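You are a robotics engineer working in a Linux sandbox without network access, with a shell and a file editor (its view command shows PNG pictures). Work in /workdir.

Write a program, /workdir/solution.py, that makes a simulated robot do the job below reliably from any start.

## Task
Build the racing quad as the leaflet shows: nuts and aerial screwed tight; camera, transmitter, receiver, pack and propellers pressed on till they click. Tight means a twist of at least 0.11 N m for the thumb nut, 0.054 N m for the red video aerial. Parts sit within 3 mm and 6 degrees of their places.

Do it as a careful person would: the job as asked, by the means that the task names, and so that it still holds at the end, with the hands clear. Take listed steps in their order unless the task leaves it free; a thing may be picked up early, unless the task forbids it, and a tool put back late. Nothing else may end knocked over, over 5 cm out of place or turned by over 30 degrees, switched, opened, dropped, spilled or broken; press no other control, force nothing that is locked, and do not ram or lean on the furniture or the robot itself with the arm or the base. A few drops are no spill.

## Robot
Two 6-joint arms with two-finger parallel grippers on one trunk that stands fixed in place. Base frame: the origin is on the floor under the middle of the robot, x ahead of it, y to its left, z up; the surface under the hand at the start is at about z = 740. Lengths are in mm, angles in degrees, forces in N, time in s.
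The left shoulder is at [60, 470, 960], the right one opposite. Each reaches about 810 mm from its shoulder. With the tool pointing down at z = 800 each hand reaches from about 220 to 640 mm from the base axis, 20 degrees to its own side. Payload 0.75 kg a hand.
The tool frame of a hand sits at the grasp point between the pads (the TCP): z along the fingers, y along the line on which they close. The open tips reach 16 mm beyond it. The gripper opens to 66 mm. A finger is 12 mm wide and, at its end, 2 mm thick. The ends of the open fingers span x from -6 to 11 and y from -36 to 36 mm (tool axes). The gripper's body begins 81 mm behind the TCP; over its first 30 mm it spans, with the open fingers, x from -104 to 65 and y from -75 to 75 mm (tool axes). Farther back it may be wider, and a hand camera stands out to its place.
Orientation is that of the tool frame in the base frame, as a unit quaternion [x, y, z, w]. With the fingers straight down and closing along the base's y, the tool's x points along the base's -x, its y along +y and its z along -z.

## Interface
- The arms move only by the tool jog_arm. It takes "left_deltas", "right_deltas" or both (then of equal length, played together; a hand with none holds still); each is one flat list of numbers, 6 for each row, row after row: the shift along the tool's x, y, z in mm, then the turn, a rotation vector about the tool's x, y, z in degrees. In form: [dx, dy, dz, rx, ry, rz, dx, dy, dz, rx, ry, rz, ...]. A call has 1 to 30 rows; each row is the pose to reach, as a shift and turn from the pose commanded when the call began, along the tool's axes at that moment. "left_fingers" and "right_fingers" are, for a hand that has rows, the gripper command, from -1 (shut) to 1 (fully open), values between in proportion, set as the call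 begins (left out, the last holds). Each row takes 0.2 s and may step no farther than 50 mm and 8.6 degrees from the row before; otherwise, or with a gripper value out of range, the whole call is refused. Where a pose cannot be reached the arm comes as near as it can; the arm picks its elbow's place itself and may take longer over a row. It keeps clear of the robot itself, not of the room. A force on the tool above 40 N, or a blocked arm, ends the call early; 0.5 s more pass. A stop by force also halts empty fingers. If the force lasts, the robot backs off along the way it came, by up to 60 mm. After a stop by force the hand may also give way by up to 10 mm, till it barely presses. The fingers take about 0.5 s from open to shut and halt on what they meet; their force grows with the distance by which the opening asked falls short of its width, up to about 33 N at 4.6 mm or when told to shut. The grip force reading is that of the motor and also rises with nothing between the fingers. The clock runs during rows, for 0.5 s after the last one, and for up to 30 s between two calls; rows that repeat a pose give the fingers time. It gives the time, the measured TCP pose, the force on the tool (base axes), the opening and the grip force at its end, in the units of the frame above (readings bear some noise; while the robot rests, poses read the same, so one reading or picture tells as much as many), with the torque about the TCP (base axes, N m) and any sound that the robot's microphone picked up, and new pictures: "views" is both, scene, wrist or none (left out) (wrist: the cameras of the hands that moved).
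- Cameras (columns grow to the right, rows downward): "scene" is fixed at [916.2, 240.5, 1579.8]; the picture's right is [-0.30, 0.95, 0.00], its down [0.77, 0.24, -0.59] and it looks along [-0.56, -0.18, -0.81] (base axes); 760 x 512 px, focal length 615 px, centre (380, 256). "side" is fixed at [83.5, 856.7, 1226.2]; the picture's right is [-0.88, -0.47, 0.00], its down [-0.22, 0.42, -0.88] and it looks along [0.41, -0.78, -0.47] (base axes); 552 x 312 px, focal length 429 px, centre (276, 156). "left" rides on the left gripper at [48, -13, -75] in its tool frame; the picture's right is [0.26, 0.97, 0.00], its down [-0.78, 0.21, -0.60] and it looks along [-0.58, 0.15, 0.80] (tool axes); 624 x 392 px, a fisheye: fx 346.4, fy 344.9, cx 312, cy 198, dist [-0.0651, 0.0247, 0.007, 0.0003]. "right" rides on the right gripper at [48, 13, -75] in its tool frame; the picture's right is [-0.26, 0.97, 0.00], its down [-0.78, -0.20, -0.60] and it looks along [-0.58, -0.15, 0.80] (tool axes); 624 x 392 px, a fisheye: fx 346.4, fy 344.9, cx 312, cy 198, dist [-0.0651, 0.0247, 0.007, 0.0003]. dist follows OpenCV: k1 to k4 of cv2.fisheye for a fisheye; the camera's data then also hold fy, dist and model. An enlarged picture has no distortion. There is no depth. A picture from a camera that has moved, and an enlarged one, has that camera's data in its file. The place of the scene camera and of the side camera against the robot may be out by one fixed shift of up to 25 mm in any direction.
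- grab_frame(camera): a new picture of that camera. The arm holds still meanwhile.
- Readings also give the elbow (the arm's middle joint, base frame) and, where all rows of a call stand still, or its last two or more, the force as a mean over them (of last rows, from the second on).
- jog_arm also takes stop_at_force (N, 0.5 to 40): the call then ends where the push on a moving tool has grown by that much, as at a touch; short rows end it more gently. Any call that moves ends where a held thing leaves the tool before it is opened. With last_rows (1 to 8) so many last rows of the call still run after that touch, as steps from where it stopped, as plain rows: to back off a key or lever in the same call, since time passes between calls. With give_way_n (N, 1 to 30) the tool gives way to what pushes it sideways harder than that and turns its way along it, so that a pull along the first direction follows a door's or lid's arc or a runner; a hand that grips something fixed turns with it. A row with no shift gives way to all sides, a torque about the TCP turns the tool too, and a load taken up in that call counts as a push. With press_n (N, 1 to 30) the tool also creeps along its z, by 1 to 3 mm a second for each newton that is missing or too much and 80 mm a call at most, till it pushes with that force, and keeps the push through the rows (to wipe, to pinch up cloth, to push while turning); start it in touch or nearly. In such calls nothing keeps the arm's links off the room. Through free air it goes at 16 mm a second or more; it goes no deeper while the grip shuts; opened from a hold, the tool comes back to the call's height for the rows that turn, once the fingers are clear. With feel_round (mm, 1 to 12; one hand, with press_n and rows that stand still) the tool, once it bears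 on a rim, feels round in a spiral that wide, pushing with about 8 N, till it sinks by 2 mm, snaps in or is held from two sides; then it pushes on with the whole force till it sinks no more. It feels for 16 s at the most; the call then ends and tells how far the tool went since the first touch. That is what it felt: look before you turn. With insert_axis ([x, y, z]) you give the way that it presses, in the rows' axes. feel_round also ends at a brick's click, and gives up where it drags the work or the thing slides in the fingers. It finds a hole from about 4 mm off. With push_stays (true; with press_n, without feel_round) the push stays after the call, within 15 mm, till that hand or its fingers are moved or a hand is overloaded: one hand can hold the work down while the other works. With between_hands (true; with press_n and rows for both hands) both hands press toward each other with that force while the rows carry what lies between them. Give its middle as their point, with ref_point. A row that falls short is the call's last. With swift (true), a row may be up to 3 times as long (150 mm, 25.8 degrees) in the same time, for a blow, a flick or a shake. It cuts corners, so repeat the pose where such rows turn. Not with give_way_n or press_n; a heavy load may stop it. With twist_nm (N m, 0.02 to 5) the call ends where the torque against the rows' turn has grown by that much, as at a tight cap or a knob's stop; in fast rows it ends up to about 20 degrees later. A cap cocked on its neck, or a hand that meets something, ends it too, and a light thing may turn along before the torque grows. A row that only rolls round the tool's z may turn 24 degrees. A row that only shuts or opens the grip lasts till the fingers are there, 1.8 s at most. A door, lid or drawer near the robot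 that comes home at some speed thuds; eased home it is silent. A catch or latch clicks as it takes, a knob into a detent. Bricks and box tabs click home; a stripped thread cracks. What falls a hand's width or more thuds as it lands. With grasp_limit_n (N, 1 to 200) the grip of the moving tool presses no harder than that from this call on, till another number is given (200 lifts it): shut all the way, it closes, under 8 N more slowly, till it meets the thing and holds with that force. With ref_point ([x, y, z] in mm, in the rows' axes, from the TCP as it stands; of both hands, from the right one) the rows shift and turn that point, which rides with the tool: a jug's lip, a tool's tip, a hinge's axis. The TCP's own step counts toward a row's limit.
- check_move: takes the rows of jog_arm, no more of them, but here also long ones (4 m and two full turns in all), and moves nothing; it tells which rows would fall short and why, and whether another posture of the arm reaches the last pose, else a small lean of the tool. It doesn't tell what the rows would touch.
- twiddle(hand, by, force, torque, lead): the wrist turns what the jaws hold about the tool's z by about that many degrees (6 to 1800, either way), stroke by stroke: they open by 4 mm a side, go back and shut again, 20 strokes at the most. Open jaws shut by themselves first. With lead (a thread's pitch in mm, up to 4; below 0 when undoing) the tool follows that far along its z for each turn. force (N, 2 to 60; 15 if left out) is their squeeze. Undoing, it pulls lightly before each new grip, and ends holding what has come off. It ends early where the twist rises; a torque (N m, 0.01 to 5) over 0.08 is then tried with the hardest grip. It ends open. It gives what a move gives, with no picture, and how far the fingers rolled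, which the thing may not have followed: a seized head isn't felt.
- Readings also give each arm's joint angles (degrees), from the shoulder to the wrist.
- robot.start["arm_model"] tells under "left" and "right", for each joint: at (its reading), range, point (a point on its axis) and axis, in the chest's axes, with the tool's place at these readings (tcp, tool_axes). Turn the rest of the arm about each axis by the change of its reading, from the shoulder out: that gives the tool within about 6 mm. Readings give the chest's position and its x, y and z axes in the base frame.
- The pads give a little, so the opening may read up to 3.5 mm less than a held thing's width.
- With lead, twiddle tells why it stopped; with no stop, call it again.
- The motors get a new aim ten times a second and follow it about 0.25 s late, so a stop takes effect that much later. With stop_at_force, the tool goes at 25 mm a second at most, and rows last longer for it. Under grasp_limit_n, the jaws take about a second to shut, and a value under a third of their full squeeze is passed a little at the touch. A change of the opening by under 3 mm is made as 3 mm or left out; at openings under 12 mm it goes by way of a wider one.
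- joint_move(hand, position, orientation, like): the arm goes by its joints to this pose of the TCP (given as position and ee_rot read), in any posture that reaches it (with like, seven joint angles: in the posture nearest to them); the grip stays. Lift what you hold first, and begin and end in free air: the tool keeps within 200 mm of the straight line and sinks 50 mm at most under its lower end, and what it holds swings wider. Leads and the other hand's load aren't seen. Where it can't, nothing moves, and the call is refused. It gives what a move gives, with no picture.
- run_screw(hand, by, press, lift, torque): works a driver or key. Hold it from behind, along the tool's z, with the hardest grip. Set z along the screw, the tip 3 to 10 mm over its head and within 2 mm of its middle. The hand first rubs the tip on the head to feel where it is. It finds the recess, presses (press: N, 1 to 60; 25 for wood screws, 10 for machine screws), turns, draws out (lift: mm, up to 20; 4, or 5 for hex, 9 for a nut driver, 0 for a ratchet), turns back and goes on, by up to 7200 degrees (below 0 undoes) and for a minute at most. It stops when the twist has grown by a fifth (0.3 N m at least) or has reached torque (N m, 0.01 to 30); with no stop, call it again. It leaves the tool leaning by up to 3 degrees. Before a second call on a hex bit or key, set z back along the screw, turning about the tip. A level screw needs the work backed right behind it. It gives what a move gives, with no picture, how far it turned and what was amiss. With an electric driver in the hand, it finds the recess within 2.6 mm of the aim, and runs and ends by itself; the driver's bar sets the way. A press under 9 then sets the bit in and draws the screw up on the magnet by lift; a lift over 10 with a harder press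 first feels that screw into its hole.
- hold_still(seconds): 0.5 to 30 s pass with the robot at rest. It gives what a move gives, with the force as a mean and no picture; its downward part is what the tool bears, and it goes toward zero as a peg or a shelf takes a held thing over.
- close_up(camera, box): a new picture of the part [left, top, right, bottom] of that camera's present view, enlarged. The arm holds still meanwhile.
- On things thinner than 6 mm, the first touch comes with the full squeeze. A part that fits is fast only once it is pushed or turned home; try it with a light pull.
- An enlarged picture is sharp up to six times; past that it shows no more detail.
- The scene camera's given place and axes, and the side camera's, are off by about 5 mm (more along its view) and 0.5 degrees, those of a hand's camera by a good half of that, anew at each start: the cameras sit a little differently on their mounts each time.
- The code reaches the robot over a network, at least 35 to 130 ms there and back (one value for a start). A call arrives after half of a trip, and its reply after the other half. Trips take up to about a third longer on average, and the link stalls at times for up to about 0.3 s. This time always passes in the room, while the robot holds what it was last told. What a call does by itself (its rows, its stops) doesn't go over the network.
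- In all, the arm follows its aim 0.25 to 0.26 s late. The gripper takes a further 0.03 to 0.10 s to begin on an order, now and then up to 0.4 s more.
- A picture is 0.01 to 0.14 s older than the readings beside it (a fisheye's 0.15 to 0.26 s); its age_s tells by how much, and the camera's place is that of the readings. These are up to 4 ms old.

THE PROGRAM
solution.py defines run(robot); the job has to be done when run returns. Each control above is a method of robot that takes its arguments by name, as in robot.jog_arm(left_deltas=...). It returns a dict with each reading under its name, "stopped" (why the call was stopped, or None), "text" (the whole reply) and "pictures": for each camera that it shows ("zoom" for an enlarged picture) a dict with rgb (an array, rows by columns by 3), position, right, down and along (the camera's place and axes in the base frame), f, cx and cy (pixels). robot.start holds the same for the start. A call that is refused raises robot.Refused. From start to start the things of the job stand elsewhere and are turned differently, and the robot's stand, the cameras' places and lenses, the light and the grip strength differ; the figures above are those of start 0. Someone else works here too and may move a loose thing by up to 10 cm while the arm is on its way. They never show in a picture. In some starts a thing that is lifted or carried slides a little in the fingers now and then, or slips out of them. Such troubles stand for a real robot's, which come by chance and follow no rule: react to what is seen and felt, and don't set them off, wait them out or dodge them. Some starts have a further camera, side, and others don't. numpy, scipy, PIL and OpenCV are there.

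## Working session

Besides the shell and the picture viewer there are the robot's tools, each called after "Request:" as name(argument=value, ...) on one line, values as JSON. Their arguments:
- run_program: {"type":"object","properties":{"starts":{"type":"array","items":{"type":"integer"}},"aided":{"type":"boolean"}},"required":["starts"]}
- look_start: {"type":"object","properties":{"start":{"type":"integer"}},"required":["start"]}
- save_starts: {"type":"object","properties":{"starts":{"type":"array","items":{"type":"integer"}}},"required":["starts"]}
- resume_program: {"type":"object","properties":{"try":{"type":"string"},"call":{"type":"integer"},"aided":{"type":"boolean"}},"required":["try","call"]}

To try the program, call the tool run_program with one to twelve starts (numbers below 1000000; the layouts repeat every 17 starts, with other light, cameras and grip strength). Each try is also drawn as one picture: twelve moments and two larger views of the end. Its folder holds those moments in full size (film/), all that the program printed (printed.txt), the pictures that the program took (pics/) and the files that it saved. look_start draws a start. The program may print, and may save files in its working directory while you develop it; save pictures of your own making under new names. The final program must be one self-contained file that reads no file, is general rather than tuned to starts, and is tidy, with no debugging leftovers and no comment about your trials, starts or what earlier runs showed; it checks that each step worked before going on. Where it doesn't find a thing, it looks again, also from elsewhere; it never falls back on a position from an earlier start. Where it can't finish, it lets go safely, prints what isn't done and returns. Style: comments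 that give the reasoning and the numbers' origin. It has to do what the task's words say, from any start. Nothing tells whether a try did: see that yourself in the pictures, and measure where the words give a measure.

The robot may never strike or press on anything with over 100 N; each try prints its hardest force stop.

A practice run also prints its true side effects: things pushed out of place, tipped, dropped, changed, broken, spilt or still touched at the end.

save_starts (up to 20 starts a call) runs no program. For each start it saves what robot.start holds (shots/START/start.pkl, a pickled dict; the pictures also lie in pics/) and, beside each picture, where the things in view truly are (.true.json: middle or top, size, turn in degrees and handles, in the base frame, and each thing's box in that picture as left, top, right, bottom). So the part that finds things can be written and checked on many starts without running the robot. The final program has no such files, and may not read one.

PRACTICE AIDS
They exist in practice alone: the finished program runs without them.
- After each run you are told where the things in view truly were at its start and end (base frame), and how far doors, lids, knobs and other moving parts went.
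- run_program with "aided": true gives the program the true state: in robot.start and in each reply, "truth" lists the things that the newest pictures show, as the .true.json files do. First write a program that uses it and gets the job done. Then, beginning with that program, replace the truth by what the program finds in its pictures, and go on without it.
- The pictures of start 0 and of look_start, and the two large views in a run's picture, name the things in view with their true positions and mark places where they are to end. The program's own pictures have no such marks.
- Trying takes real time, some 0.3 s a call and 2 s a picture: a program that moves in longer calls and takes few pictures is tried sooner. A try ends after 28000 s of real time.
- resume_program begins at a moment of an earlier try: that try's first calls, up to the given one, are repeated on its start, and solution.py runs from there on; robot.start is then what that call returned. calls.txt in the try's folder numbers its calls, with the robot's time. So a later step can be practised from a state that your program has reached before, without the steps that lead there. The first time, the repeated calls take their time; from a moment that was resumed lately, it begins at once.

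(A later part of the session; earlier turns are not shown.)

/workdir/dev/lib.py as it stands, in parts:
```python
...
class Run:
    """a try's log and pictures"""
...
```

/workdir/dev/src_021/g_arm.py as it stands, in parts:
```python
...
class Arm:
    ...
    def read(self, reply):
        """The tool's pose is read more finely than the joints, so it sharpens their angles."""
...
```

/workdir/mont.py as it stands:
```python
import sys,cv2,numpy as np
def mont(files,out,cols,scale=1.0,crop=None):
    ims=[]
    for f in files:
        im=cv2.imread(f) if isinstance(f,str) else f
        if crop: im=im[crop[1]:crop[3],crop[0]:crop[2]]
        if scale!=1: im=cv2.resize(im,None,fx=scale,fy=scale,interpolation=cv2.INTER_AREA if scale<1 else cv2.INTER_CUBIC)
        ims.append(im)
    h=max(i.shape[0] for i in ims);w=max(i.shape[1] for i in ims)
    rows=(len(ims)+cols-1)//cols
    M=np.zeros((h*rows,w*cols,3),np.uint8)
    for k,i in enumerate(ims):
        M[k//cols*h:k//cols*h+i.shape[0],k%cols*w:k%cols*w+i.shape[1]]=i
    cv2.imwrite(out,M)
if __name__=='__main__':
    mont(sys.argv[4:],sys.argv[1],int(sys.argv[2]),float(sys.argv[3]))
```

View /workdir/pics/m.png

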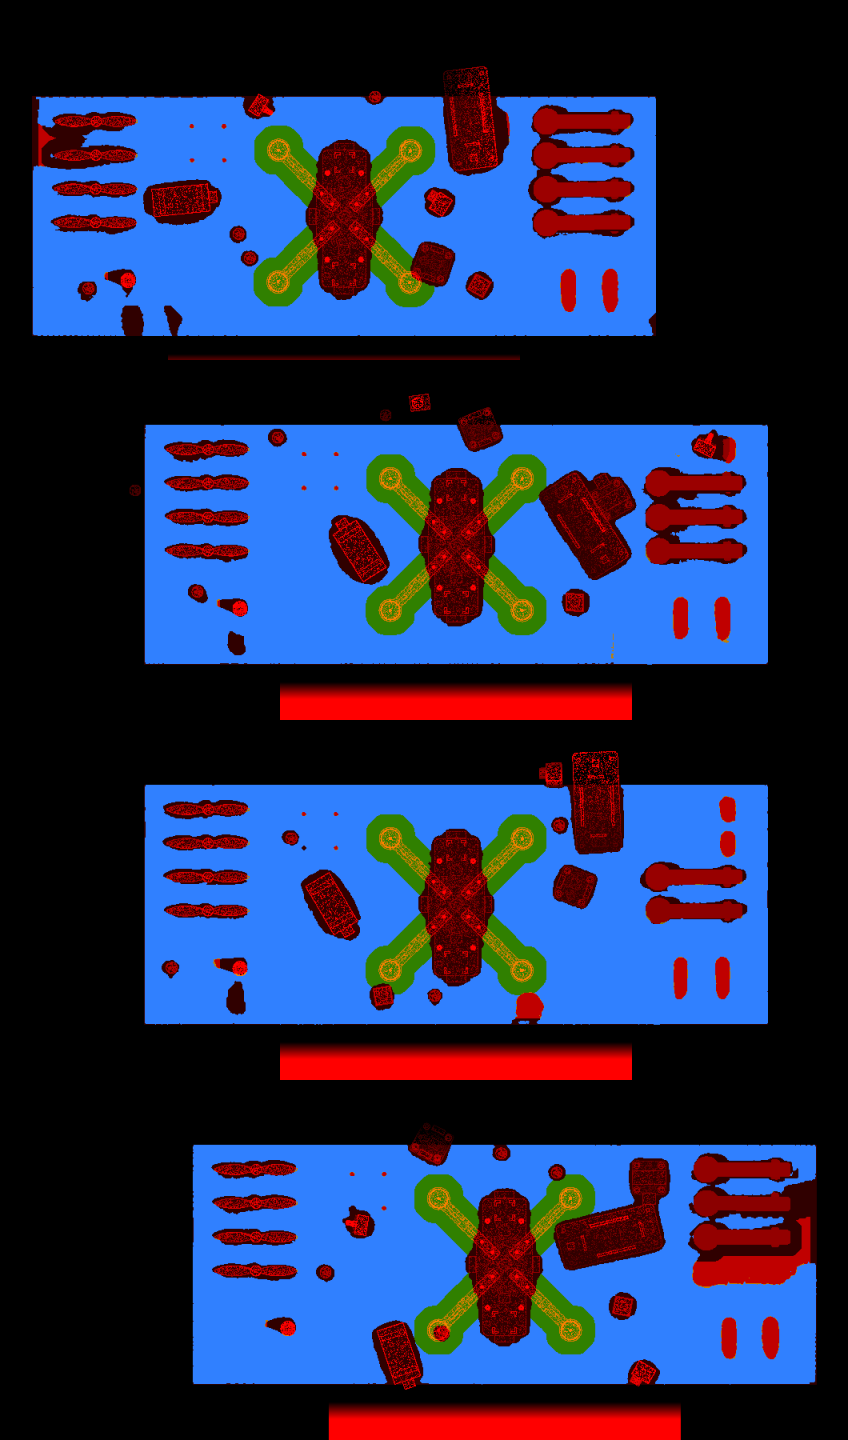

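```bash
cd /workdir && cat dev/lib.py | head -50; python3 - <<'E'
exec(open('/workdir/dev/lib.py').read())
for s in (12,13,16,9):
    R=Run(f'022_start{s}');print(s,[l['n'] for l in R.pics if l['tag'] in('aerial','test')])
    c=R.calls[-30]['r'];
    if s==12: print([c['r']['truth'] for c in R.calls if c['r'].get('truth')][-60][:3])
E
```

```text
import os,sys,glob,pickle,json,time
os.environ['OMP_NUM_THREADS']='1';os.environ['OPENBLAS_NUM_THREADS']='1'
sys.path.insert(0,'/workdir');sys.path.insert(0,'/workdir/dev')
for _f in sorted(glob.glob('/workdir/src/*.py')): exec(compile(open(_f).read(),_f,'exec'))
np.set_printoptions(precision=2,suppress=True,linewidth=200)
from mont import mont
def draw(pic,items,others=(),im=None,crop=None,size=None):
    """items: [(shape,T)] -> BGR picture with outline points (green found, red not)"""
    im=pic.rgb[:,:,::-1].copy() if im is None else im;allp=[]
    for sh,T in items:
        l=outline(sh,T,pic,others,900)
        if len(l['index'])<6: continue
        w=max(.35,.9/np.median(l['scale']));o,m=edges_near(pic,l,2.5*w);s=(np.minimum(1.5*m,1)*np.exp(-.5*(o/w)**2)).max(1)
        for p,k in zip(l['pixels'],s): cv2.circle(im,(int(p[0]*16),int(p[1]*16)),7,(0,255,0) if k>.4 else (255,0,255),-1,cv2.LINE_AA,4)
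        allp.append(l['pixels'])
    if crop and allp:
        P=np.concatenate(allp);c=(P.min(0)+P.max(0))/2;h=min(311,(P.max(0)-P.min(0)).max()/2+15);c=np.clip(c,h,623-h)
        im=im[int(c[1]-h):int(c[1]+h),int(c[0]-h):int(c[0]+h)]
    if size: im=cv2.resize(im,(size,size),interpolation=cv2.INTER_AREA if im.shape[0]>size else cv2.INTER_CUBIC)
    return im
def err(A,B): return np.r_[np.degrees(log_rot(A[:3,:3]@B[:3,:3].T)),A[:3,3]-B[:3,3]]
class Run:
    """a try's log and pictures"""
    def __init__(s,name):
        s.dir=sorted(glob.glob(f'/workdir/runs/{name}*'),key=len)[0];s.L=pickle.load(open(s.dir+'/log.pkl','rb'));s.pics=[l for l in s.L if l['k']=='pic'];s.notes=[l for l in s.L if l['k']=='note']
        ns=[l['n'] for l in s.L if l['k']=='call' and l['name']=='close_up'];s.files=dict(zip(ns,sorted(glob.glob(s.dir+'/pics/*_zoom.png'),key=lambda f:int(f.split('/')[-1].split('_')[0]))[-len(ns):]));s.sends=[l for l in s.L if l['k']=='send'];s.calls=[l for l in s.L if l['k']=='call']
    def pic(s,l):
        if isinstance(l,int): l=next(p for p in s.pics if p['n']==l)
        p=Picture(dict(l,rgb=cv2.imread(s.files[l['n']])[:,:,::-1].copy()),l['camera'].copy(),l['grey']);p.q,p.width,p.side,p.n,p.tag=l['q'],l['width'],l['side'],l['n'],l['tag']
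        if l['blockers']: p.blockers=[(FINGERS[s],T,1.0) for s,T in zip((-1,1),l['blockers'])]
        return p
12 [155, 157, 159, 161, 163, 165, 169, 171, 179, 181, 186, 191, 198, 202, 204, 208, 272, 293, 307, 309, 311, 313, 315, 324, 326, 328, 337, 339, 341, 350, 353]
[{'name': 'motor arm', 'centre': [318.0, 193.0, 756.0], 'size': [116.0, 28.0, 39.0], 'yaw': -91.0, 'tilt': 5, 'foot_top_z': [731.0, 781.0]}, {'name': 'motor arm', 'centre': [494.0, 131.0, 765.0], 'size': [116.0, 28.0, 39.0], 'yaw': 30.0, 'tilt': 5, 'foot_top_z': [740.0, 790.0]}, {'name': 'motor arm', 'centre': [446.0, 246.0, 768.0], 'size': [116.0, 28.0, 39.0], 'yaw': -90.0, 'tilt': 0, 'foot_top_z': [749.0, 788.0]}]
13 [171, 173, 175, 177, 179, 181, 185, 188, 200, 209, 216, 218, 222, 278, 304, 319, 321, 323, 325, 327, 336, 338, 340, 349, 351, 353, 362, 365]
16 [182, 184, 187, 189, 191, 193, 201, 205, 209, 216, 218, 223, 230, 236, 296, 320, 334, 338, 340, 342, 344, 353, 355, 357, 366, 368, 370, 377, 380]
9 [265, 267, 269, 271, 273, 276, 282, 284, 288, 295, 297, 301, 399, 421, 435, 439, 441, 443, 445, 454, 456, 458, 466, 468, 470, 479, 482]
```

```bash
cd /workdir && cat > dev/tt.py <<'E'
"""truth of named things at each picture: RUN lo hi prefix,prefix"""
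exec(open('/workdir/dev/lib.py').read())
R=Run(sys.argv[1]);lo,hi=int(sys.argv[2]),int(sys.argv[3]);nm=tuple(sys.argv[4].split(','));last=None
for c in R.calls:
    r=c['r']
    if lo<=c['n']<=hi:
        t=[(x['name'][:5],*np.array(x['centre']).round().astype(int).tolist(),round(x['yaw']),x['tilt']) for x in r.get('truth',[]) if x['name'].startswith(nm)]
        if t and t!=last or r.get('heard'): print(c['n'],r.get('heard') or '',*(t if t!=last else []))
        if t: last=t
E
for s in 12 13 16 9; do echo == $s; python3 dev/tt.py 022_start$s 95 $((s==9?483:385)) "video,red video" | tr -d "',"; done; python3 dev/show.py 022_start12 r 272 293 307 309 311 313
```

```text
== 12
95  (video 553 -50 773 -90 1) (red v 560 -320 786 -90 0)
96  (video 553 -49 772 -90 2) (red v 560 -320 786 -90 0)
97 snap (video 553 -50 772 -90 1) (red v 560 -320 786 -90 0)
98  (video 553 -50 772 -90 2) (red v 560 -320 786 -90 0)
99  (video 552 -50 772 -90 0) (red v 560 -320 786 -90 0)
144  (video 551 -50 772 -90 0) (red v 560 -320 786 -90 0)
168  (video 551 -50 772 -90 0) (red v 559 -320 819 -90 0)
169  (video 551 -50 772 -90 0) (red v 559 -320 820 -90 0)
170  (video 551 -50 772 -90 0) (red v 558 -52 856 -152 3)
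172  (video 551 -51 772 -90 0) (red v 557 -51 821 -151 2)
173  (video 551 -50 772 -90 0) (red v 557 -52 854 -153 4)
174  (video 551 -50 772 -90 0) (red v 558 -49 825 -150 2)
175  (video 551 -50 772 -90 0) (red v 557 -52 854 -153 4)
176  (video 551 -50 772 -90 0) (red v 558 -49 826 -150 2)
177  (video 551 -50 772 -90 0) (red v 557 -52 854 -153 4)
178  (video 551 -50 772 -90 0) (red v 558 -50 825 -150 2)
180  (video 552 -50 772 -90 2) (red v 560 -49 822 -150 2)
182  (video 552 -50 772 -90 0) (red v 558 -48 832 -150 2)
183  (video 552 -50 772 -90 0) (red v 558 -52 858 -153 3)
184  (video 552 -50 772 -90 0) (red v 559 -50 826 -150 2)
185  (video 553 -50 772 -90 4) (red v 561 -49 822 -151 1)
187  (video 552 -50 772 -90 0) (red v 560 -48 833 -151 1)
188  (video 552 -50 772 -90 0) (red v 558 -52 856 -153 3)
189  (video 552 -50 772 -90 0) (red v 559 -50 826 -151 2)
190  (video 553 -50 772 -90 3) (red v 560 -49 822 -151 1)
191  (video 553 -50 772 -90 3) (red v 561 -49 822 -151 1)
192  (video 552 -50 772 -90 0) (red v 560 -50 832 -151 1)
193  (video 552 -50 772 -90 0) (red v 559 -51 856 -153 3)
194  (video 552 -50 772 -90 0) (red v 560 -48 827 -151 2)
195  (video 552 -50 772 -90 0) (red v 559 -52 855 -153 3)
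196  (video 552 -50 772 -90 0) (red v 558 -49 825 -150 2)
197  (video 552 -50 772 -90 1) (red v 559 -48 822 -150 2)
199  (video 552 -50 772 -90 0) (red v 559 -48 835 -150 2)
200  (video 552 -50 772 -90 0) (red v 558 -52 853 -153 3)
201  (video 552 -50 772 -90 0) (red v 557 -49 825 -151 2)
202  (video 552 -50 772 -90 0) (red v 557 -49 824 -151 2)
203  (video 552 -50 772 -90 1) (red v 557 -50 816 -151 2)
205  (video 552 -50 772 -90 1) (red v 556 -50 816 -151 1)
210 pop (video 551 -51 772 -90 0) (red v 555 -51 816 -151 0)
211  (video 551 -50 773 -92 0) (red v 555 -50 817 90 0)
212  (video 551 -51 773 -92 0) (red v 555 -51 817 90 0)
214  (video 551 -51 773 -91 0) (red v 555 -51 817 90 0)
215  (video 552 -50 773 -91 1) (red v 556 -50 817 -30 1)
216  (video 552 -51 773 -89 0) (red v 556 -51 817 -28 0)
218  (video 551 -50 773 -90 0) (red v 555 -50 817 -28 0)
219  (video 551 -50 775 -92 0) (red v 556 -51 818 -148 0)
220  (video 551 -50 773 -91 0) (red v 555 -51 817 -147 0)
222  (video 552 -50 773 -91 0) (red v 556 -50 817 -146 0)
223  (video 551 -50 773 -92 0) (red v 555 -51 816 94 0)
232  (video 552 -50 775 -91 1) (red v 555 -51 819 95 1)
233  (video 552 -50 776 -92 1) (red v 555 -50 820 -25 1)
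234  (video 552 -51 773 -91 0) (red v 556 -51 816 -25 0)
242  (video 552 -50 773 -90 0) (red v 556 -50 816 -24 0)
243  (video 552 -51 774 -92 1) (red v 555 -51 817 -143 1)
244  (video 552 -51 773 -92 0) (red v 556 -51 816 -143 0)
246  (video 552 -51 773 -91 0) (red v 556 -51 816 -143 0)
247  (video 552 -51 773 -92 0) (red v 556 -51 816 97 0)
248  (video 551 -51 773 -92 0) (red v 555 -51 816 98 0)
250  (video 553 -50 773 -90 0) (red v 556 -50 816 97 0)
251  (video 552 -51 774 -92 0) (red v 556 -51 816 -23 0)
252  (video 552 -51 773 -92 0) (red v 556 -51 815 -23 0)
254  (video 552 -51 773 -92 0) (red v 556 -51 816 -22 0)
255  (video 552 -51 773 -92 1) (red v 555 -51 815 -142 1)
256  (video 552 -51 773 -92 0) (red v 556 -51 815 -142 0)
259  (video 552 -51 773 -91 0) (red v 556 -51 815 98 0)
263  (video 552 -51 773 -93 0) (red v 556 -51 815 -24 0)
264  (video 552 -51 773 -92 0) (red v 556 -51 815 -23 0)
266  (video 553 -51 773 -91 0) (red v 557 -51 815 -23 0)
267  (video 552 -51 773 -91 2) (red v 555 -51 815 -82 2)
268  (video 553 -51 773 -91 0) (red v 557 -51 815 -82 0)
274  (video 552 -51 773 -91 1) (red v 556 -51 815 -82 1)
275  (video 552 -52 773 -93 1) (red v 556 -52 815 -97 1)
276  (video 552 -52 774 -93 0) (red v 556 -52 816 -112 0)
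277  (video 552 -52 773 -93 1) (red v 555 -52 815 -127 1)
278  (video 552 -52 773 -93 1) (red v 555 -52 815 -141 1)
279  (video 552 -52 773 -93 1) (red v 555 -52 815 -155 1)
280  (video 552 -52 773 -92 0) (red v 556 -52 815 -153 0)
282  (video 552 -52 773 -93 0) (red v 556 -52 815 -154 0)
283  (video 552 -53 773 -95 1) (red v 556 -53 815 -156 1)
284  (video 552 -53 773 -94 0) (red v 556 -54 815 -155 0)
286  (video 552 -53 773 -94 1) (red v 555 -54 815 -155 1)
287  (video 552 -53 773 -95 1) (red v 555 -53 815 -156 1)
288  (video 552 -53 773 -94 0) (red v 556 -54 815 -155 0)
297  (video 552 -53 773 -94 1) (red v 556 -53 814 -155 1)
298  (video 552 -53 772 -94 0) (red v 555 -53 814 -155 1)
299  (video 552 -54 771 -93 0) (red v 556 -54 813 -154 0)
310  (video 551 -53 772 -93 1) (red v 554 -53 814 -154 1)
312  (video 551 -53 777 -93 1) (red v 554 -53 819 -154 1)
313  (video 551 -53 778 -93 1) (red v 554 -53 820 -154 1)
314  (video 551 -53 773 -92 1) (red v 555 -54 814 -153 1)
316  (video 551 -54 773 -93 1) (red v 555 -54 814 -154 1)
317  (video 551 -54 771 -93 0) (red v 555 -54 813 -154 0)
319  (video 551 -54 771 -93 0) (red v 555 -54 813 -154 1)
320  (video 551 -54 771 -93 1) (red v 555 -54 813 -154 1)
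321  (video 551 -54 771 -93 0) (red v 555 -54 813 -154 0)
322  (video 551 -54 771 -93 1) (red v 555 -55 813 -154 1)
323  (video 551 -54 773 -93 1) (red v 555 -54 815 -154 1)
325  (video 550 -51 782 -92 1) (red v 554 -52 824 -153 1)
327  (video 551 -50 779 -93 1) (red v 554 -51 820 -154 1)
329  (video 551 -50 778 -93 1) (red v 555 -51 820 -154 1)
330  (video 551 -50 778 -93 2) (red v 555 -51 820 -154 2)
331  (video 551 -50 778 -93 2) (red v 555 -52 820 -154 2)
332  (video 551 -50 778 -93 3) (red v 555 -52 820 -154 3)
333  (video 553 -52 775 -88 22) (red v 556 -68 814 -151 22)
334  (video 553 -52 775 -88 22) (red v 557 -67 813 -151 22)
335  (video 552 -52 775 -88 22) (red v 556 -67 813 -151 22)
336  (video 550 -42 780 -86 21) (red v 553 -57 819 -150 21)
337  (video 550 -41 780 -86 21) (red v 552 -56 820 -150 21)
338  (video 548 -32 790 -85 22) (red v 551 -48 829 -149 22)
340  (video 549 -37 788 -85 22) (red v 551 -52 827 -149 22)
342  (video 549 -42 782 -86 22) (red v 552 -57 821 -150 22)
343  (video 549 -43 781 -86 23) (red v 551 -59 819 -150 23)
344  (video 549 -44 780 -87 23) (red v 551 -60 819 -151 23)
345  (video 549 -44 780 -87 23) (red v 551 -61 819 -151 23)
346  (video 549 -44 780 -87 24) (red v 551 -61 818 -151 24)
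347  (video 549 -45 780 -88 24) (red v 551 -62 818 -152 24)
348  (video 548 -47 779 -89 24) (red v 551 -64 817 -153 24)
349  (video 549 -40 784 -87 24) (red v 551 -57 823 -151 24)
350  (video 549 -39 785 -87 24) (red v 551 -56 824 -151 24)
351  (video 551 -58 770 -96 88) (red v 550 -100 772 175 88)
352  (video 551 -58 770 -96 89) (red v 550 -100 771 174 89)
== 13
95  (video 510 354 749 174 139) (red v 560 -320 786 -90 0)
110  (video 508 353 784 174 139) (red v 560 -320 786 -90 0)
112  (video 481 258 830 74 106) (red v 560 -320 786 -90 0)
113  (video 421 177 832 -33 92) (red v 560 -320 786 -90 0)
114  (video 371 147 789 -95 90) (red v 560 -320 786 -90 0)
116  (video 373 147 761 -91 90) (red v 560 -320 786 -90 0)
117  (video 373 147 760 -90 90) (red v 560 -320 786 -90 0)
128  (video 373 147 760 -91 90) (red v 560 -320 786 -90 0)
129  (video 374 150 794 -90 90) (red v 560 -320 786 -90 0)
131  (video 374 105 794 -47 47) (red v 560 -320 786 -90 0)
132  (video 379 16 797 -34 9) (red v 560 -320 786 -90 0)
134  (video 378 15 764 -30 10) (red v 560 -320 786 -90 0)
135  (video 380 17 762 -30 0) (red v 560 -320 786 -90 0)
148  (video 381 18 763 -32 1) (red v 560 -320 786 -90 0)
149  (video 380 18 796 -32 1) (red v 560 -320 786 -90 0)
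151  (video 553 -53 815 -93 2) (red v 560 -320 786 -90 0)
152  (video 553 -53 814 -93 2) (red v 560 -320 786 -90 0)
153  (video 551 -50 781 -90 0) (red v 560 -320 786 -90 0)
154  (video 550 -51 811 -92 2) (red v 560 -320 786 -90 0)
155  (video 551 -51 780 -90 1) (red v 560 -320 786 -90 0)
156  (video 551 -51 813 -92 2) (red v 560 -320 786 -90 0)
157  (video 552 -51 779 -90 0) (red v 560 -320 786 -90 0)
158  (video 551 -51 813 -92 2) (red v 560 -320 786 -90 0)
159  (video 551 -51 779 -90 0) (red v 560 -320 786 -90 0)
160  (video 552 -50 814 -92 2) (red v 560 -320 786 -90 0)
161  (video 552 -50 783 -90 0) (red v 560 -320 786 -90 0)
163  (video 553 -50 773 -90 0) (red v 560 -320 786 -90 0)
165  (video 553 -49 773 -90 0) (red v 560 -320 786 -90 0)
166 snap (video 553 -50 772 -90 0) (red v 560 -320 786 -90 0)
167  (video 553 -50 772 -90 1) (red v 560 -320 786 -90 0)
168  (video 553 -50 772 -90 0) (red v 560 -320 786 -90 0)
183  (video 553 -50 772 -90 0) (red v 560 -320 786 -90 1)
184  (video 553 -50 772 -90 0) (red v 559 -320 819 -90 0)
185  (video 553 -50 772 -90 0) (red v 559 -320 820 -90 0)
186  (video 553 -50 772 -90 0) (red v 567 -157 834 -12 9)
187  (video 553 -50 772 -90 0) (red v 557 -50 858 39 3)
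189  (video 553 -50 772 -90 0) (red v 555 -50 824 41 0)
190  (video 553 -50 772 -90 0) (red v 555 -52 856 39 2)
191  (video 553 -50 772 -90 0) (red v 555 -49 825 41 0)
192  (video 553 -50 772 -90 0) (red v 557 -51 859 39 3)
193  (video 553 -50 772 -90 0) (red v 557 -49 827 41 1)
194  (video 553 -50 772 -90 0) (red v 555 -51 857 39 2)
195  (video 553 -50 772 -90 0) (red v 555 -51 822 41 0)
196  (video 553 -50 772 -90 0) (red v 555 -51 857 39 2)
197  (video 553 -50 772 -90 0) (red v 557 -50 826 41 0)
198  (video 553 -50 772 -90 0) (red v 556 -51 860 39 2)
199  (video 553 -50 772 -90 0) (red v 556 -51 822 41 0)
201  (video 552 -50 772 -90 0) (red v 556 -52 856 39 2)
202  (video 552 -50 772 -90 0) (red v 558 -50 826 41 1)
203  (video 552 -50 772 -90 0) (red v 556 -51 858 39 2)
204  (video 552 -50 772 -90 0) (red v 557 -50 821 41 0)
205  (video 552 -50 772 -90 0) (red v 558 -50 860 39 3)
206  (video 552 -50 772 -90 0) (red v 556 -51 823 41 0)
207  (video 552 -50 772 -90 0) (red v 557 -50 856 39 2)
208  (video 552 -50 772 -90 0) (red v 557 -51 823 41 0)
210  (video 552 -50 772 -90 0) (red v 555 -51 855 39 2)
211  (video 552 -50 772 -90 0) (red v 556 -51 823 41 0)
212  (video 552 -50 772 -90 0) (red v 556 -51 859 39 2)
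213  (video 552 -50 772 -90 0) (red v 555 -51 824 41 0)
214  (video 552 -50 772 -90 0) (red v 555 -52 857 39 2)
215  (video 552 -50 772 -90 0) (red v 556 -51 824 41 0)
217  (video 553 -50 772 -90 0) (red v 557 -49 817 41 0)
219  (video 553 -50 772 -90 0) (red v 557 -50 816 41 0)
225  (video 552 -51 772 -91 1) (red v 557 -51 816 -68 1)
226  (video 552 -52 772 -91 0) (red v 556 -52 816 -68 0)
228  (video 552 -52 772 -91 0) (red v 557 -52 816 -68 0)
229  (video 552 -51 772 -91 1) (red v 556 -51 816 -178 1)
230  (video 552 -51 772 -91 0) (red v 556 -52 816 -179 0)
233 pop (video 552 -53 772 -93 1) (red v 556 -52 816 70 1)
234 snap (video 552 -53 772 -92 0) (red v 556 -53 815 70 0)
235  (video 552 -53 772 -92 0) (red v 556 -53 815 71 0)
236  (video 552 -53 772 -92 1) (red v 556 -53 815 71 1)
237 pop (video 552 -52 772 -92 1) (red v 556 -52 815 -40 1)
238 snap (video 552 -52 772 -92 0) (red v 556 -52 815 -40 0)
240  (video 552 -52 772 -92 1) (red v 557 -52 815 -40 1)
241  (video 552 -52 772 -92 1) (red v 557 -51 815 -150 1)
242  (video 552 -52 772 -92 0) (red v 556 -52 815 -150 0)
244  (video 552 -52 772 -92 1) (red v 557 -52 815 -150 1)
245  (video 552 -53 772 -93 0) (red v 556 -53 815 100 0)
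248  (video 552 -53 772 -93 1) (red v 557 -53 815 100 1)
249  (video 552 -53 772 -93 1) (red v 556 -52 815 -9 1)
250  (video 552 -53 772 -93 0) (red v 556 -53 815 -9 0)
252  (video 552 -53 772 -92 0) (red v 557 -53 815 -9 0)
253  (video 552 -52 772 -93 1) (red v 556 -52 815 -119 1)
254  (video 552 -52 772 -92 0) (red v 556 -52 814 -119 0)
256  (video 553 -51 772 -92 1) (red v 557 -51 815 -119 1)
257  (video 552 -52 773 -92 0) (red v 556 -52 815 132 0)
258  (video 552 -52 772 -92 0) (red v 556 -52 814 132 0)
260  (video 552 -52 772 -92 0) (red v 556 -52 814 133 0)
261  (video 552 -52 772 -92 0) (red v 556 -52 814 22 0)
263  (video 552 -52 772 -92 0) (red v 556 -52 814 23 0)
264  (video 552 -52 772 -92 1) (red v 557 -52 814 23 1)
265  (video 552 -52 772 -92 0) (red v 556 -52 814 -87 0)
268  (video 552 -52 772 -92 1) (red v 557 -52 814 -87 1)
269  (video 552 -51 772 -92 0) (red v 556 -52 814 163 0)
270  (video 552 -51 772 -92 0) (red v 556 -51 814 163 0)
272  (video 552 -52 772 -92 0) (red v 556 -52 814 163 0)
273  (video 552 -52 772 -92 0) (red v 556 -52 814 103 0)
282  (video 552 -52 772 -92 0) (red v 556 -52 813 103 0)
283  (video 552 -52 772 -92 0) (red v 556 -52 813 88 0)
284  (video 552 -52 772 -93 0) (red v 556 -52 813 73 0)
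285  (video 552 -52 772 -93 0) (red v 556 -52 814 58 0)
286  (video 552 -53 772 -93 0) (red v 556 -53 814 44 0)
287  (video 552 -53 772 -93 0) (red v 556 -53 813 45 0)
290 pop (video 552 -53 772 -94 1) (red v 556 -52 813 36 1)
291 snap (video 552 -53 772 -94 0) (red v 556 -53 813 37 0)
294 pop (video 552 -53 772 -94 1) (red v 555 -53 814 36 1)
295  (video 552 -53 772 -94 0) (red v 556 -54 813 37 0)
297  (video 552 -53 772 -94 0) (red v 556 -53 813 37 0)
298  (video 552 -53 772 -95 1) (red v 556 -53 813 36 1)
299  (video 552 -53 772 -94 0) (red v 556 -53 813 36 0)
309  (video 552 -53 772 -94 1) (red v 556 -53 813 36 1)
310  (video 552 -53 771 -94 0) (red v 556 -53 813 37 0)
314  (video 552 -53 771 -94 1) (red v 557 -53 813 37 1)
322  (video 552 -52 772 -93 1) (red v 555 -52 813 38 1)
324  (video 552 -53 778 -93 1) (red v 556 -52 820 38 1)
326  (video 553 -52 778 -93 1) (red v 557 -52 819 38 1)
328  (video 552 -53 773 -93 1) (red v 555 -53 814 38 1)
329  (video 552 -53 772 -94 1) (red v 556 -53 814 37 1)
330  (video 552 -53 771 -93 0) (red v 556 -54 813 37 0)
332  (video 552 -54 771 -93 0) (red v 556 -54 813 37 0)
333  (video 552 -54 771 -93 0) (red v 555 -54 813 38 0)
334  (video 551 -55 774 -93 10) (red v 550 -61 815 38 10)
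335  (video 557 -46 798 -92 11) (red v 556 -52 839 38 11)
336  (video 557 -46 799 -92 11) (red v 556 -52 840 38 11)
337  (video 556 -45 804 -92 11) (red v 555 -51 845 38 11)
339  (video 556 -45 797 -92 11) (red v 555 -52 839 38 11)
341  (video 552 -48 784 -92 10) (red v 552 -54 826 38 10)
342  (video 550 -50 778 -93 9) (red v 550 -56 820 38 9)
343  (video 551 -51 777 -93 10) (red v 552 -58 819 37 10)
344  (video 551 -51 777 -93 12) (red v 553 -59 818 37 12)
345  (video 551 -51 777 -93 12) (red v 553 -60 818 37 12)
346  (video 551 -51 777 -94 12) (red v 553 -60 818 36 12)
348  (video 549 -45 780 -93 13) (red v 551 -54 821 37 13)
349  (video 549 -44 780 -93 13) (red v 550 -53 821 37 13)
350  (video 551 -37 793 -92 14) (red v 552 -47 834 37 14)
352  (video 551 -43 792 -92 13) (red v 552 -52 833 37 13)
354  (video 548 -45 785 -92 13) (red v 550 -54 826 37 13)
355  (video 547 -48 782 -93 13) (red v 549 -57 823 37 13)
356  (video 545 -50 778 -93 12) (red v 547 -58 819 37 12)
< truncated lines 264-309 >
...49  (video 553 49 788 -96 4) (red v 560 -220 786 -90 0)
150  (video 552 48 810 -95 2) (red v 560 -220 786 -90 0)
151  (video 553 48 782 -94 1) (red v 560 -220 786 -90 0)
152  (video 551 49 808 -95 2) (red v 560 -220 786 -90 0)
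153  (video 552 49 782 -94 1) (red v 560 -220 786 -90 0)
154  (video 552 48 810 -95 2) (red v 560 -220 786 -90 0)
155  (video 553 48 782 -94 1) (red v 560 -220 786 -90 0)
157  (video 549 52 806 -95 2) (red v 560 -220 786 -90 0)
158  (video 552 48 784 -94 1) (red v 560 -220 786 -90 0)
159  (video 551 49 808 -95 2) (red v 560 -220 786 -90 0)
160  (video 552 49 784 -94 0) (red v 560 -220 786 -90 0)
162  (video 553 48 778 -94 2) (red v 560 -220 786 -90 0)
164  (video 551 49 785 -94 2) (red v 560 -220 786 -90 0)
165  (video 553 48 810 -93 2) (red v 560 -220 786 -90 0)
166  (video 553 48 782 -93 1) (red v 560 -220 786 -90 0)
167  (video 555 47 778 -94 2) (red v 560 -220 786 -90 0)
169  (video 552 48 786 -94 2) (red v 560 -220 786 -90 0)
170  (video 550 50 807 -93 5) (red v 560 -220 786 -90 0)
171  (video 551 51 779 -92 4) (red v 560 -220 786 -90 0)
172  (video 551 49 809 -93 4) (red v 560 -220 786 -90 0)
173  (video 553 50 782 -92 4) (red v 560 -220 786 -90 0)
174  (video 552 49 773 -92 3) (red v 560 -220 786 -90 0)
176  (video 553 49 773 -92 3) (red v 560 -220 786 -90 0)
177 snap (video 553 49 772 -92 3) (red v 560 -220 786 -90 0)
178  (video 553 49 772 -92 2) (red v 560 -220 786 -90 0)
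179  (video 552 49 772 -92 0) (red v 560 -220 786 -90 0)
199  (video 552 49 772 -92 0) (red v 560 -220 786 -90 1)
200  (video 552 49 772 -92 0) (red v 558 -219 817 -90 0)
202  (video 552 49 772 -92 0) (red v 574 -151 796 -20 58)
203  (video 552 49 772 -92 0) (red v 578 -42 825 136 47)
204  (video 552 49 772 -92 0) (red v 557 50 862 -173 0)
206  (video 552 49 772 -92 0) (red v 556 49 823 -170 2)
207  (video 552 49 772 -92 0) (red v 556 49 861 -174 0)
208  (video 552 49 772 -92 0) (red v 557 49 824 -171 2)
210  (video 552 49 772 -92 0) (red v 557 48 858 -173 0)
211  (video 552 49 772 -92 0) (red v 558 49 824 -170 2)
212  (video 552 49 772 -92 0) (red v 557 47 856 -173 0)
213  (video 552 49 772 -92 0) (red v 559 50 824 -170 1)
214  (video 552 49 772 -92 0) (red v 557 46 858 -173 0)
215  (video 552 49 772 -92 0) (red v 559 49 825 -170 1)
217  (video 554 49 772 -92 5) (red v 561 49 822 -170 1)
219  (video 552 49 772 -92 0) (red v 560 50 829 -170 1)
220  (video 552 49 772 -92 0) (red v 559 49 861 -172 1)
221  (video 552 49 772 -92 0) (red v 559 49 822 -170 2)
222  (video 553 49 772 -92 2) (red v 561 50 822 -169 1)
224  (video 552 49 772 -92 0) (red v 560 49 830 -170 2)
225  (video 552 49 772 -92 0) (red v 555 47 856 -172 1)
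226  (video 552 49 772 -92 0) (red v 557 50 824 -169 2)
227  (video 552 49 772 -92 0) (red v 556 47 858 -172 1)
228  (video 552 49 772 -92 0) (red v 557 48 822 -169 2)
229  (video 552 49 772 -92 2) (red v 557 49 816 -169 2)
231  (video 552 49 772 -92 1) (red v 557 49 816 -169 1)
240  (video 552 49 772 -92 2) (red v 557 49 816 -169 2)
241 pop (video 551 50 773 -91 1) (red v 556 50 817 80 1)
244  (video 552 50 773 -91 1) (red v 557 50 817 80 1)
245  (video 551 50 773 -91 2) (red v 555 48 817 -30 2)
246  (video 551 50 773 -90 1) (red v 556 50 817 -29 1)
250  (video 551 50 773 -90 1) (red v 557 50 817 -29 1)
251  (video 551 49 776 -92 0) (red v 555 49 820 -138 0)
252  (video 551 49 773 -91 1) (red v 556 49 817 -136 1)
254  (video 551 49 773 -91 1) (red v 556 49 817 -137 1)
255  (video 551 50 773 -93 1) (red v 555 50 817 113 1)
256  (video 551 50 773 -93 1) (red v 556 50 816 113 1)
258  (video 551 50 773 -92 1) (red v 556 49 816 113 1)
259  (video 550 50 773 -92 1) (red v 555 50 816 3 1)
260  (video 550 50 773 -91 1) (red v 555 50 816 3 1)
262  (video 551 49 773 -91 2) (red v 556 49 816 3 2)
263  (video 551 50 773 -93 1) (red v 555 49 816 -106 1)
264  (video 551 50 773 -93 1) (red v 556 49 816 -106 1)
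266  (video 551 49 773 -93 1) (red v 556 49 816 -106 1)
267  (video 550 50 773 -92 1) (red v 555 50 816 145 1)
268  (video 551 50 773 -92 1) (red v 556 50 816 145 1)
270  (video 551 49 773 -92 1) (red v 556 49 816 145 1)
271  (video 550 50 773 -92 0) (red v 554 50 816 36 0)
272  (video 551 50 773 -91 1) (red v 555 50 816 36 1)
274  (video 550 50 773 -91 1) (red v 555 49 816 36 1)
275  (video 550 50 774 -92 1) (red v 555 50 817 -73 1)
276  (video 551 50 773 -92 1) (red v 555 50 815 -73 1)
278  (video 551 49 773 -92 2) (red v 556 49 815 -73 2)
279  (video 550 50 773 -92 1) (red v 555 48 815 178 1)
280  (video 551 50 773 -91 1) (red v 556 50 815 179 1)
282  (video 551 49 773 -91 1) (red v 556 49 815 180 1)
283  (video 551 50 774 -92 1) (red v 555 51 816 69 1)
284  (video 551 50 773 -91 1) (red v 556 50 815 71 1)
286  (video 551 50 773 -90 2) (red v 557 49 815 71 2)
287  (video 551 50 773 -92 1) (red v 555 49 815 -37 1)
288  (video 551 50 773 -92 1) (red v 556 50 815 -37 1)
290  (video 551 50 773 -92 1) (red v 556 49 815 -37 1)
291  (video 551 50 773 -92 0) (red v 555 50 815 -97 0)
292  (video 551 50 773 -91 1) (red v 556 50 815 -96 1)
303  (video 551 50 773 -93 2) (red v 556 49 815 -111 2)
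304  (video 551 50 774 -92 2) (red v 556 49 815 -126 2)
305  (video 551 50 774 -92 2) (red v 556 49 815 -141 2)
306  (video 550 49 775 -93 1) (red v 555 48 816 -156 1)
307  (video 549 46 774 -95 1) (red v 553 46 816 -169 1)
308  (video 549 47 773 -94 1) (red v 554 47 815 -168 1)
310  (video 549 47 773 -93 2) (red v 554 47 814 -167 2)
311  (video 549 47 773 -95 2) (red v 554 47 814 -173 2)
312  (video 549 46 773 -94 1) (red v 554 46 814 -171 1)
313  (video 549 46 773 -93 1) (red v 554 46 814 -170 1)
314  (video 549 47 773 -93 2) (red v 554 48 815 -171 2)
315  (video 549 47 773 -95 2) (red v 553 47 815 -173 2)
316  (video 549 46 773 -94 1) (red v 554 46 815 -171 1)
324  (video 549 46 773 -94 2) (red v 555 47 814 -171 2)
325  (video 549 47 772 -93 4) (red v 555 49 814 -171 4)
326  (video 549 47 772 -93 4) (red v 555 49 813 -171 4)
327  (video 549 47 772 -93 4) (red v 555 50 813 -171 5)
328  (video 550 48 772 -92 9) (red v 559 53 813 -170 9)
329  (video 552 48 773 -91 17) (red v 563 58 812 -170 17)
330  (video 555 53 776 -85 31) (red v 570 71 810 -171 31)
331  (video 547 45 773 -92 3) (red v 553 45 814 -169 3)
332  (video 546 47 774 -92 2) (red v 551 48 815 -169 2)
339  (video 547 48 774 -91 3) (red v 552 50 815 -169 3)
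341  (video 547 49 779 -91 3) (red v 552 50 821 -169 3)
343  (video 547 49 775 -91 3) (red v 552 50 816 -169 3)
345  (video 547 49 772 -91 2) (red v 552 50 814 -169 2)
347  (video 547 49 772 -91 2) (red v 551 51 814 -169 2)
348  (video 547 49 772 -91 2) (red v 551 51 814 -168 2)
349  (video 547 49 772 -91 3) (red v 551 51 814 -168 3)
350  (video 546 50 773 -90 7) (red v 549 55 815 -167 7)
352  (video 549 47 779 -90 7) (red v 552 52 821 -167 7)
353  (video 549 47 779 -90 7) (red v 552 51 821 -167 7)
354  (video 550 46 790 -90 7) (red v 554 51 832 -167 7)
356  (video 550 45 784 -90 7) (red v 553 50 826 -167 7)
358  (video 547 48 774 -90 6) (red v 551 53 815 -167 6)
359  (video 547 48 773 -90 7) (red v 551 53 815 -167 7)
360  (video 547 48 773 -90 6) (red v 551 53 815 -168 6)
361  (video 547 48 773 -90 6) (red v 550 52 815 -168 6)
362  (video 547 48 773 -90 6) (red v 550 53 815 -167 7)
363  (video 547 48 773 -90 6) (red v 549 52 815 -167 6)
364  (video 547 49 773 -90 6) (red v 549 53 815 -167 6)
365  (video 548 48 774 -90 6) (red v 550 52 816 -167 6)
367  (video 550 51 779 -90 6) (red v 552 55 821 -167 6)
369  (video 549 48 779 -90 6) (red v 551 52 821 -167 6)
371  (video 549 48 778 -90 6) (red v 552 52 820 -167 6)
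372  (video 549 48 778 -89 6) (red v 551 52 820 -167 6)
373  (video 549 48 778 -89 6) (red v 552 52 820 -167 6)
374  (video 549 48 778 -89 6) (red v 552 52 820 -166 6)
375  (video 549 48 778 -89 6) (red v 552 53 820 -166 6)
376  (video 547 51 773 -90 6) (red v 547 54 815 -165 6)
378  (video 548 51 773 -89 1) (red v 553 51 814 -164 1)
== 9
95  (video 446 83 760 1 90) (red v 610 -320 786 -90 0)
114  (video 446 82 794 1 90) (red v 610 -320 786 -90 0)
116  (video 523 -181 844 43 40) (red v 610 -320 786 -90 0)
117  (video 442 -270 769 83 17) (red v 610 -320 786 -90 0)
119  (video 441 -272 765 90 10) (red v 610 -320 786 -90 0)
120  (video 438 -272 762 90 0) (red v 610 -320 786 -90 0)
136  (video 438 -272 763 90 1) (red v 610 -320 786 -90 0)
137  (video 437 -273 797 90 0) (red v 610 -320 786 -90 0)
138  (video 437 -272 797 90 0) (red v 610 -320 786 -90 0)
139  (video 536 -125 825 -157 34) (red v 610 -320 786 -90 0)
140  (video 601 -51 814 -91 3) (red v 610 -320 786 -90 0)
142  (video 602 -51 780 -90 1) (red v 610 -320 786 -90 0)
143  (video 600 -51 813 -92 3) (red v 610 -320 786 -90 0)
144  (video 602 -51 783 -90 1) (red v 610 -320 786 -90 0)
146  (video 602 -50 773 -90 1) (red v 610 -320 786 -90 0)
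149 snap (video 602 -50 772 -90 1) (red v 610 -320 786 -90 0)
151  (video 602 -50 772 -90 0) (red v 610 -320 786 -90 0)
252  (video 601 -51 772 -90 0) (red v 610 -320 786 -90 0)
260 snap
280  (video 601 -51 772 -90 0) (red v 610 -320 786 -90 1)
281  (video 601 -51 772 -90 0) (red v 610 -321 820 -90 1)
283  (video 601 -51 772 -90 0) (red v 606 -51 862 8 3)
285  (video 601 -51 772 -90 0) (red v 605 -51 827 10 1)
286  (video 601 -51 772 -90 0) (red v 605 -53 860 8 3)
287  (video 601 -51 772 -90 0) (red v 605 -52 825 10 1)
289  (video 601 -51 772 -90 0) (red v 606 -52 861 8 3)
290  (video 601 -51 772 -90 0) (red v 604 -53 822 10 1)
291  (video 601 -51 772 -90 0) (red v 604 -53 858 8 3)
292  (video 601 -51 772 -90 0) (red v 604 -52 822 10 1)
293  (video 601 -51 772 -90 0) (red v 605 -53 858 8 2)
294  (video 601 -51 772 -90 0) (red v 604 -51 823 10 1)
296  (video 601 -51 772 -90 0) (red v 605 -51 818 10 1)
298  (video 601 -51 772 -90 0) (red v 605 -51 816 10 0)
303  (video 601 -51 772 -90 0) (red v 606 -50 816 10 0)
304 pop (video 601 -51 772 -91 1) (red v 605 -51 816 -74 1)
305 snap (video 601 -51 771 -90 0) (red v 605 -51 816 -74 0)
308  (video 601 -51 772 -90 0) (red v 606 -51 816 -158 0)
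309  (video 601 -51 771 -90 0) (red v 605 -51 816 -158 0)
314 pop (video 601 -51 773 -91 0) (red v 605 -51 817 116 0)
317  (video 602 -51 773 -90 1) (red v 606 -51 817 116 1)
318  (video 602 -51 773 -92 0) (red v 606 -51 817 31 0)
321  (video 601 -51 773 -92 1) (red v 605 -51 817 32 1)
322  (video 602 -51 773 -92 1) (red v 605 -51 817 -53 1)
323  (video 602 -51 773 -92 0) (red v 606 -51 817 -53 0)
325  (video 602 -51 773 -92 1) (red v 605 -51 817 -53 1)
326  (video 602 -51 773 -92 1) (red v 605 -51 816 -138 1)
327  (video 602 -51 773 -92 0) (red v 606 -51 816 -138 0)
329  (video 602 -51 773 -91 0) (red v 606 -51 816 -137 0)
330  (video 602 -51 773 -92 0) (red v 605 -51 816 137 0)
331  (video 602 -51 773 -92 0) (red v 606 -51 816 137 0)
337  (video 602 -51 773 -92 0) (red v 605 -51 816 137 0)
338  (video 601 -51 773 -92 1) (red v 605 -51 816 54 1)
339  (video 602 -51 773 -91 0) (red v 606 -52 816 55 0)
345  (video 601 -51 773 -91 0) (red v 605 -51 816 55 0)
346  (video 601 -51 774 -92 1) (red v 605 -51 817 -31 1)
347  (video 602 -52 773 -90 0) (red v 606 -52 816 -28 0)
351  (video 602 -51 773 -91 0) (red v 605 -51 816 -29 0)
352  (video 602 -51 775 -92 1) (red v 605 -51 818 -114 1)
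353  (video 602 -51 773 -91 0) (red v 606 -51 816 -113 0)
362  (video 602 -51 774 -92 0) (red v 605 -51 817 162 0)
363  (video 602 -51 773 -91 0) (red v 606 -51 816 163 0)
367  (video 602 -51 773 -91 0) (red v 606 -51 815 163 0)
368  (video 602 -51 774 -92 1) (red v 605 -51 816 78 1)
369  (video 602 -51 773 -91 0) (red v 606 -51 815 78 0)
372  (video 601 -51 773 -93 0) (red v 606 -51 815 -7 0)
373  (video 601 -51 773 -93 0) (red v 605 -51 815 -7 0)
381  (video 601 -51 773 -92 0) (red v 605 -52 815 -7 0)
382  (video 602 -51 775 -91 1) (red v 605 -51 817 -92 1)
383  (video 601 -51 773 -91 0) (red v 605 -52 815 -91 0)
387  (video 601 -51 773 -91 0) (red v 605 -51 815 -91 0)
388  (video 601 -51 773 -93 0) (red v 605 -51 815 -176 1)
389  (video 601 -51 773 -92 0) (red v 605 -52 815 -176 0)
393  (video 601 -51 773 -92 1) (red v 606 -51 815 -176 1)
394  (video 601 -51 773 -92 1) (red v 605 -51 815 98 1)
395  (video 602 -51 773 -92 0) (red v 606 -51 815 99 0)
401  (video 601 -51 773 -92 0) (red v 605 -51 815 99 0)
402  (video 601 -51 775 -92 0) (red v 605 -51 817 84 0)
403  (video 602 -51 775 -91 0) (red v 606 -51 817 69 0)
404  (video 602 -51 775 -92 0) (red v 606 -51 816 54 0)
405  (video 601 -51 775 -92 1) (red v 605 -51 817 39 1)
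406  (video 601 -51 774 -93 1) (red v 605 -51 816 25 1)
407  (video 601 -51 774 -93 1) (red v 605 -51 816 16 1)
408  (video 602 -51 773 -91 0) (red v 606 -52 815 17 0)
410  (video 602 -51 773 -91 0) (red v 606 -51 815 17 0)
411  (video 602 -52 773 -93 1) (red v 605 -52 815 7 1)
412  (video 602 -52 773 -93 0) (red v 606 -52 815 7 0)
414  (video 602 -52 773 -93 0) (red v 605 -52 815 7 0)
415  (video 602 -53 773 -94 1) (red v 605 -53 815 5 1)
416  (video 602 -53 773 -94 0) (red v 606 -54 815 6 0)
424  (video 602 -53 773 -94 0) (red v 606 -53 814 6 0)
425  (video 602 -53 773 -94 1) (red v 606 -53 814 6 1)
426  (video 602 -53 772 -94 3) (red v 604 -51 814 6 3)
427  (video 601 -53 772 -94 3) (red v 604 -52 814 6 3)
428  (video 602 -53 771 -94 0) (red v 606 -54 813 6 0)
431  (video 602 -53 772 -94 0) (red v 606 -53 813 6 0)
432  (video 602 -53 771 -94 0) (red v 606 -54 813 6 0)
440  (video 601 -53 772 -93 1) (red v 605 -53 814 7 2)
442  (video 601 -53 774 -93 2) (red v 604 -53 816 7 2)
444  (video 602 -53 773 -93 1) (red v 605 -52 815 7 1)
446  (video 602 -53 773 -93 1) (red v 606 -52 814 7 1)
447  (video 602 -53 772 -93 1) (red v 605 -52 814 7 1)
448  (video 601 -53 771 -93 0) (red v 606 -53 813 7 0)
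449  (video 602 -53 771 -93 0) (red v 606 -53 813 7 0)
451  (video 601 -54 772 -93 1) (red v 605 -54 813 7 1)
452  (video 601 -54 772 -93 1) (red v 604 -54 813 7 1)
453  (video 602 -53 775 -93 1) (red v 606 -53 817 7 1)
454  (video 602 -53 775 -93 1) (red v 606 -52 817 7 1)
455  (video 601 -53 779 -92 1) (red v 605 -52 821 8 1)
457  (video 601 -53 776 -92 1) (red v 606 -52 818 7 1)
458  (video 601 -53 776 -92 1) (red v 605 -52 818 7 1)
459  (video 601 -53 773 -93 1) (red v 605 -53 814 7 1)
460  (video 601 -53 772 -92 1) (red v 606 -53 814 8 1)
461  (video 601 -54 771 -93 0) (red v 606 -54 813 7 0)
462  (video 601 -54 771 -93 0) (red v 605 -54 813 7 0)
465  (video 602 -54 773 -93 0) (red v 606 -54 815 7 0)
467  (video 602 -53 773 -92 3) (red v 608 -52 815 8 3)
469  (video 602 -54 773 -92 0) (red v 606 -54 815 8 0)
471  (video 602 -54 773 -92 1) (red v 606 -54 815 8 1)
472  (video 602 -54 774 -92 2) (red v 606 -56 815 8 2)
473  (video 602 -55 774 -92 2) (red v 606 -56 816 8 2)
474  (video 602 -55 774 -92 2) (red v 606 -57 816 8 2)
475  (video 602 -55 774 -92 3) (red v 606 -57 816 8 3)
476  (video 602 -55 774 -92 3) (red v 606 -57 815 8 3)
478  (video 602 -55 774 -92 2) (red v 606 -57 816 8 2)
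480  (video 602 -55 774 -92 2) (red v 606 -56 816 8 2)
481  (video 602 -54 774 -92 2) (red v 606 -56 816 8 2)
```

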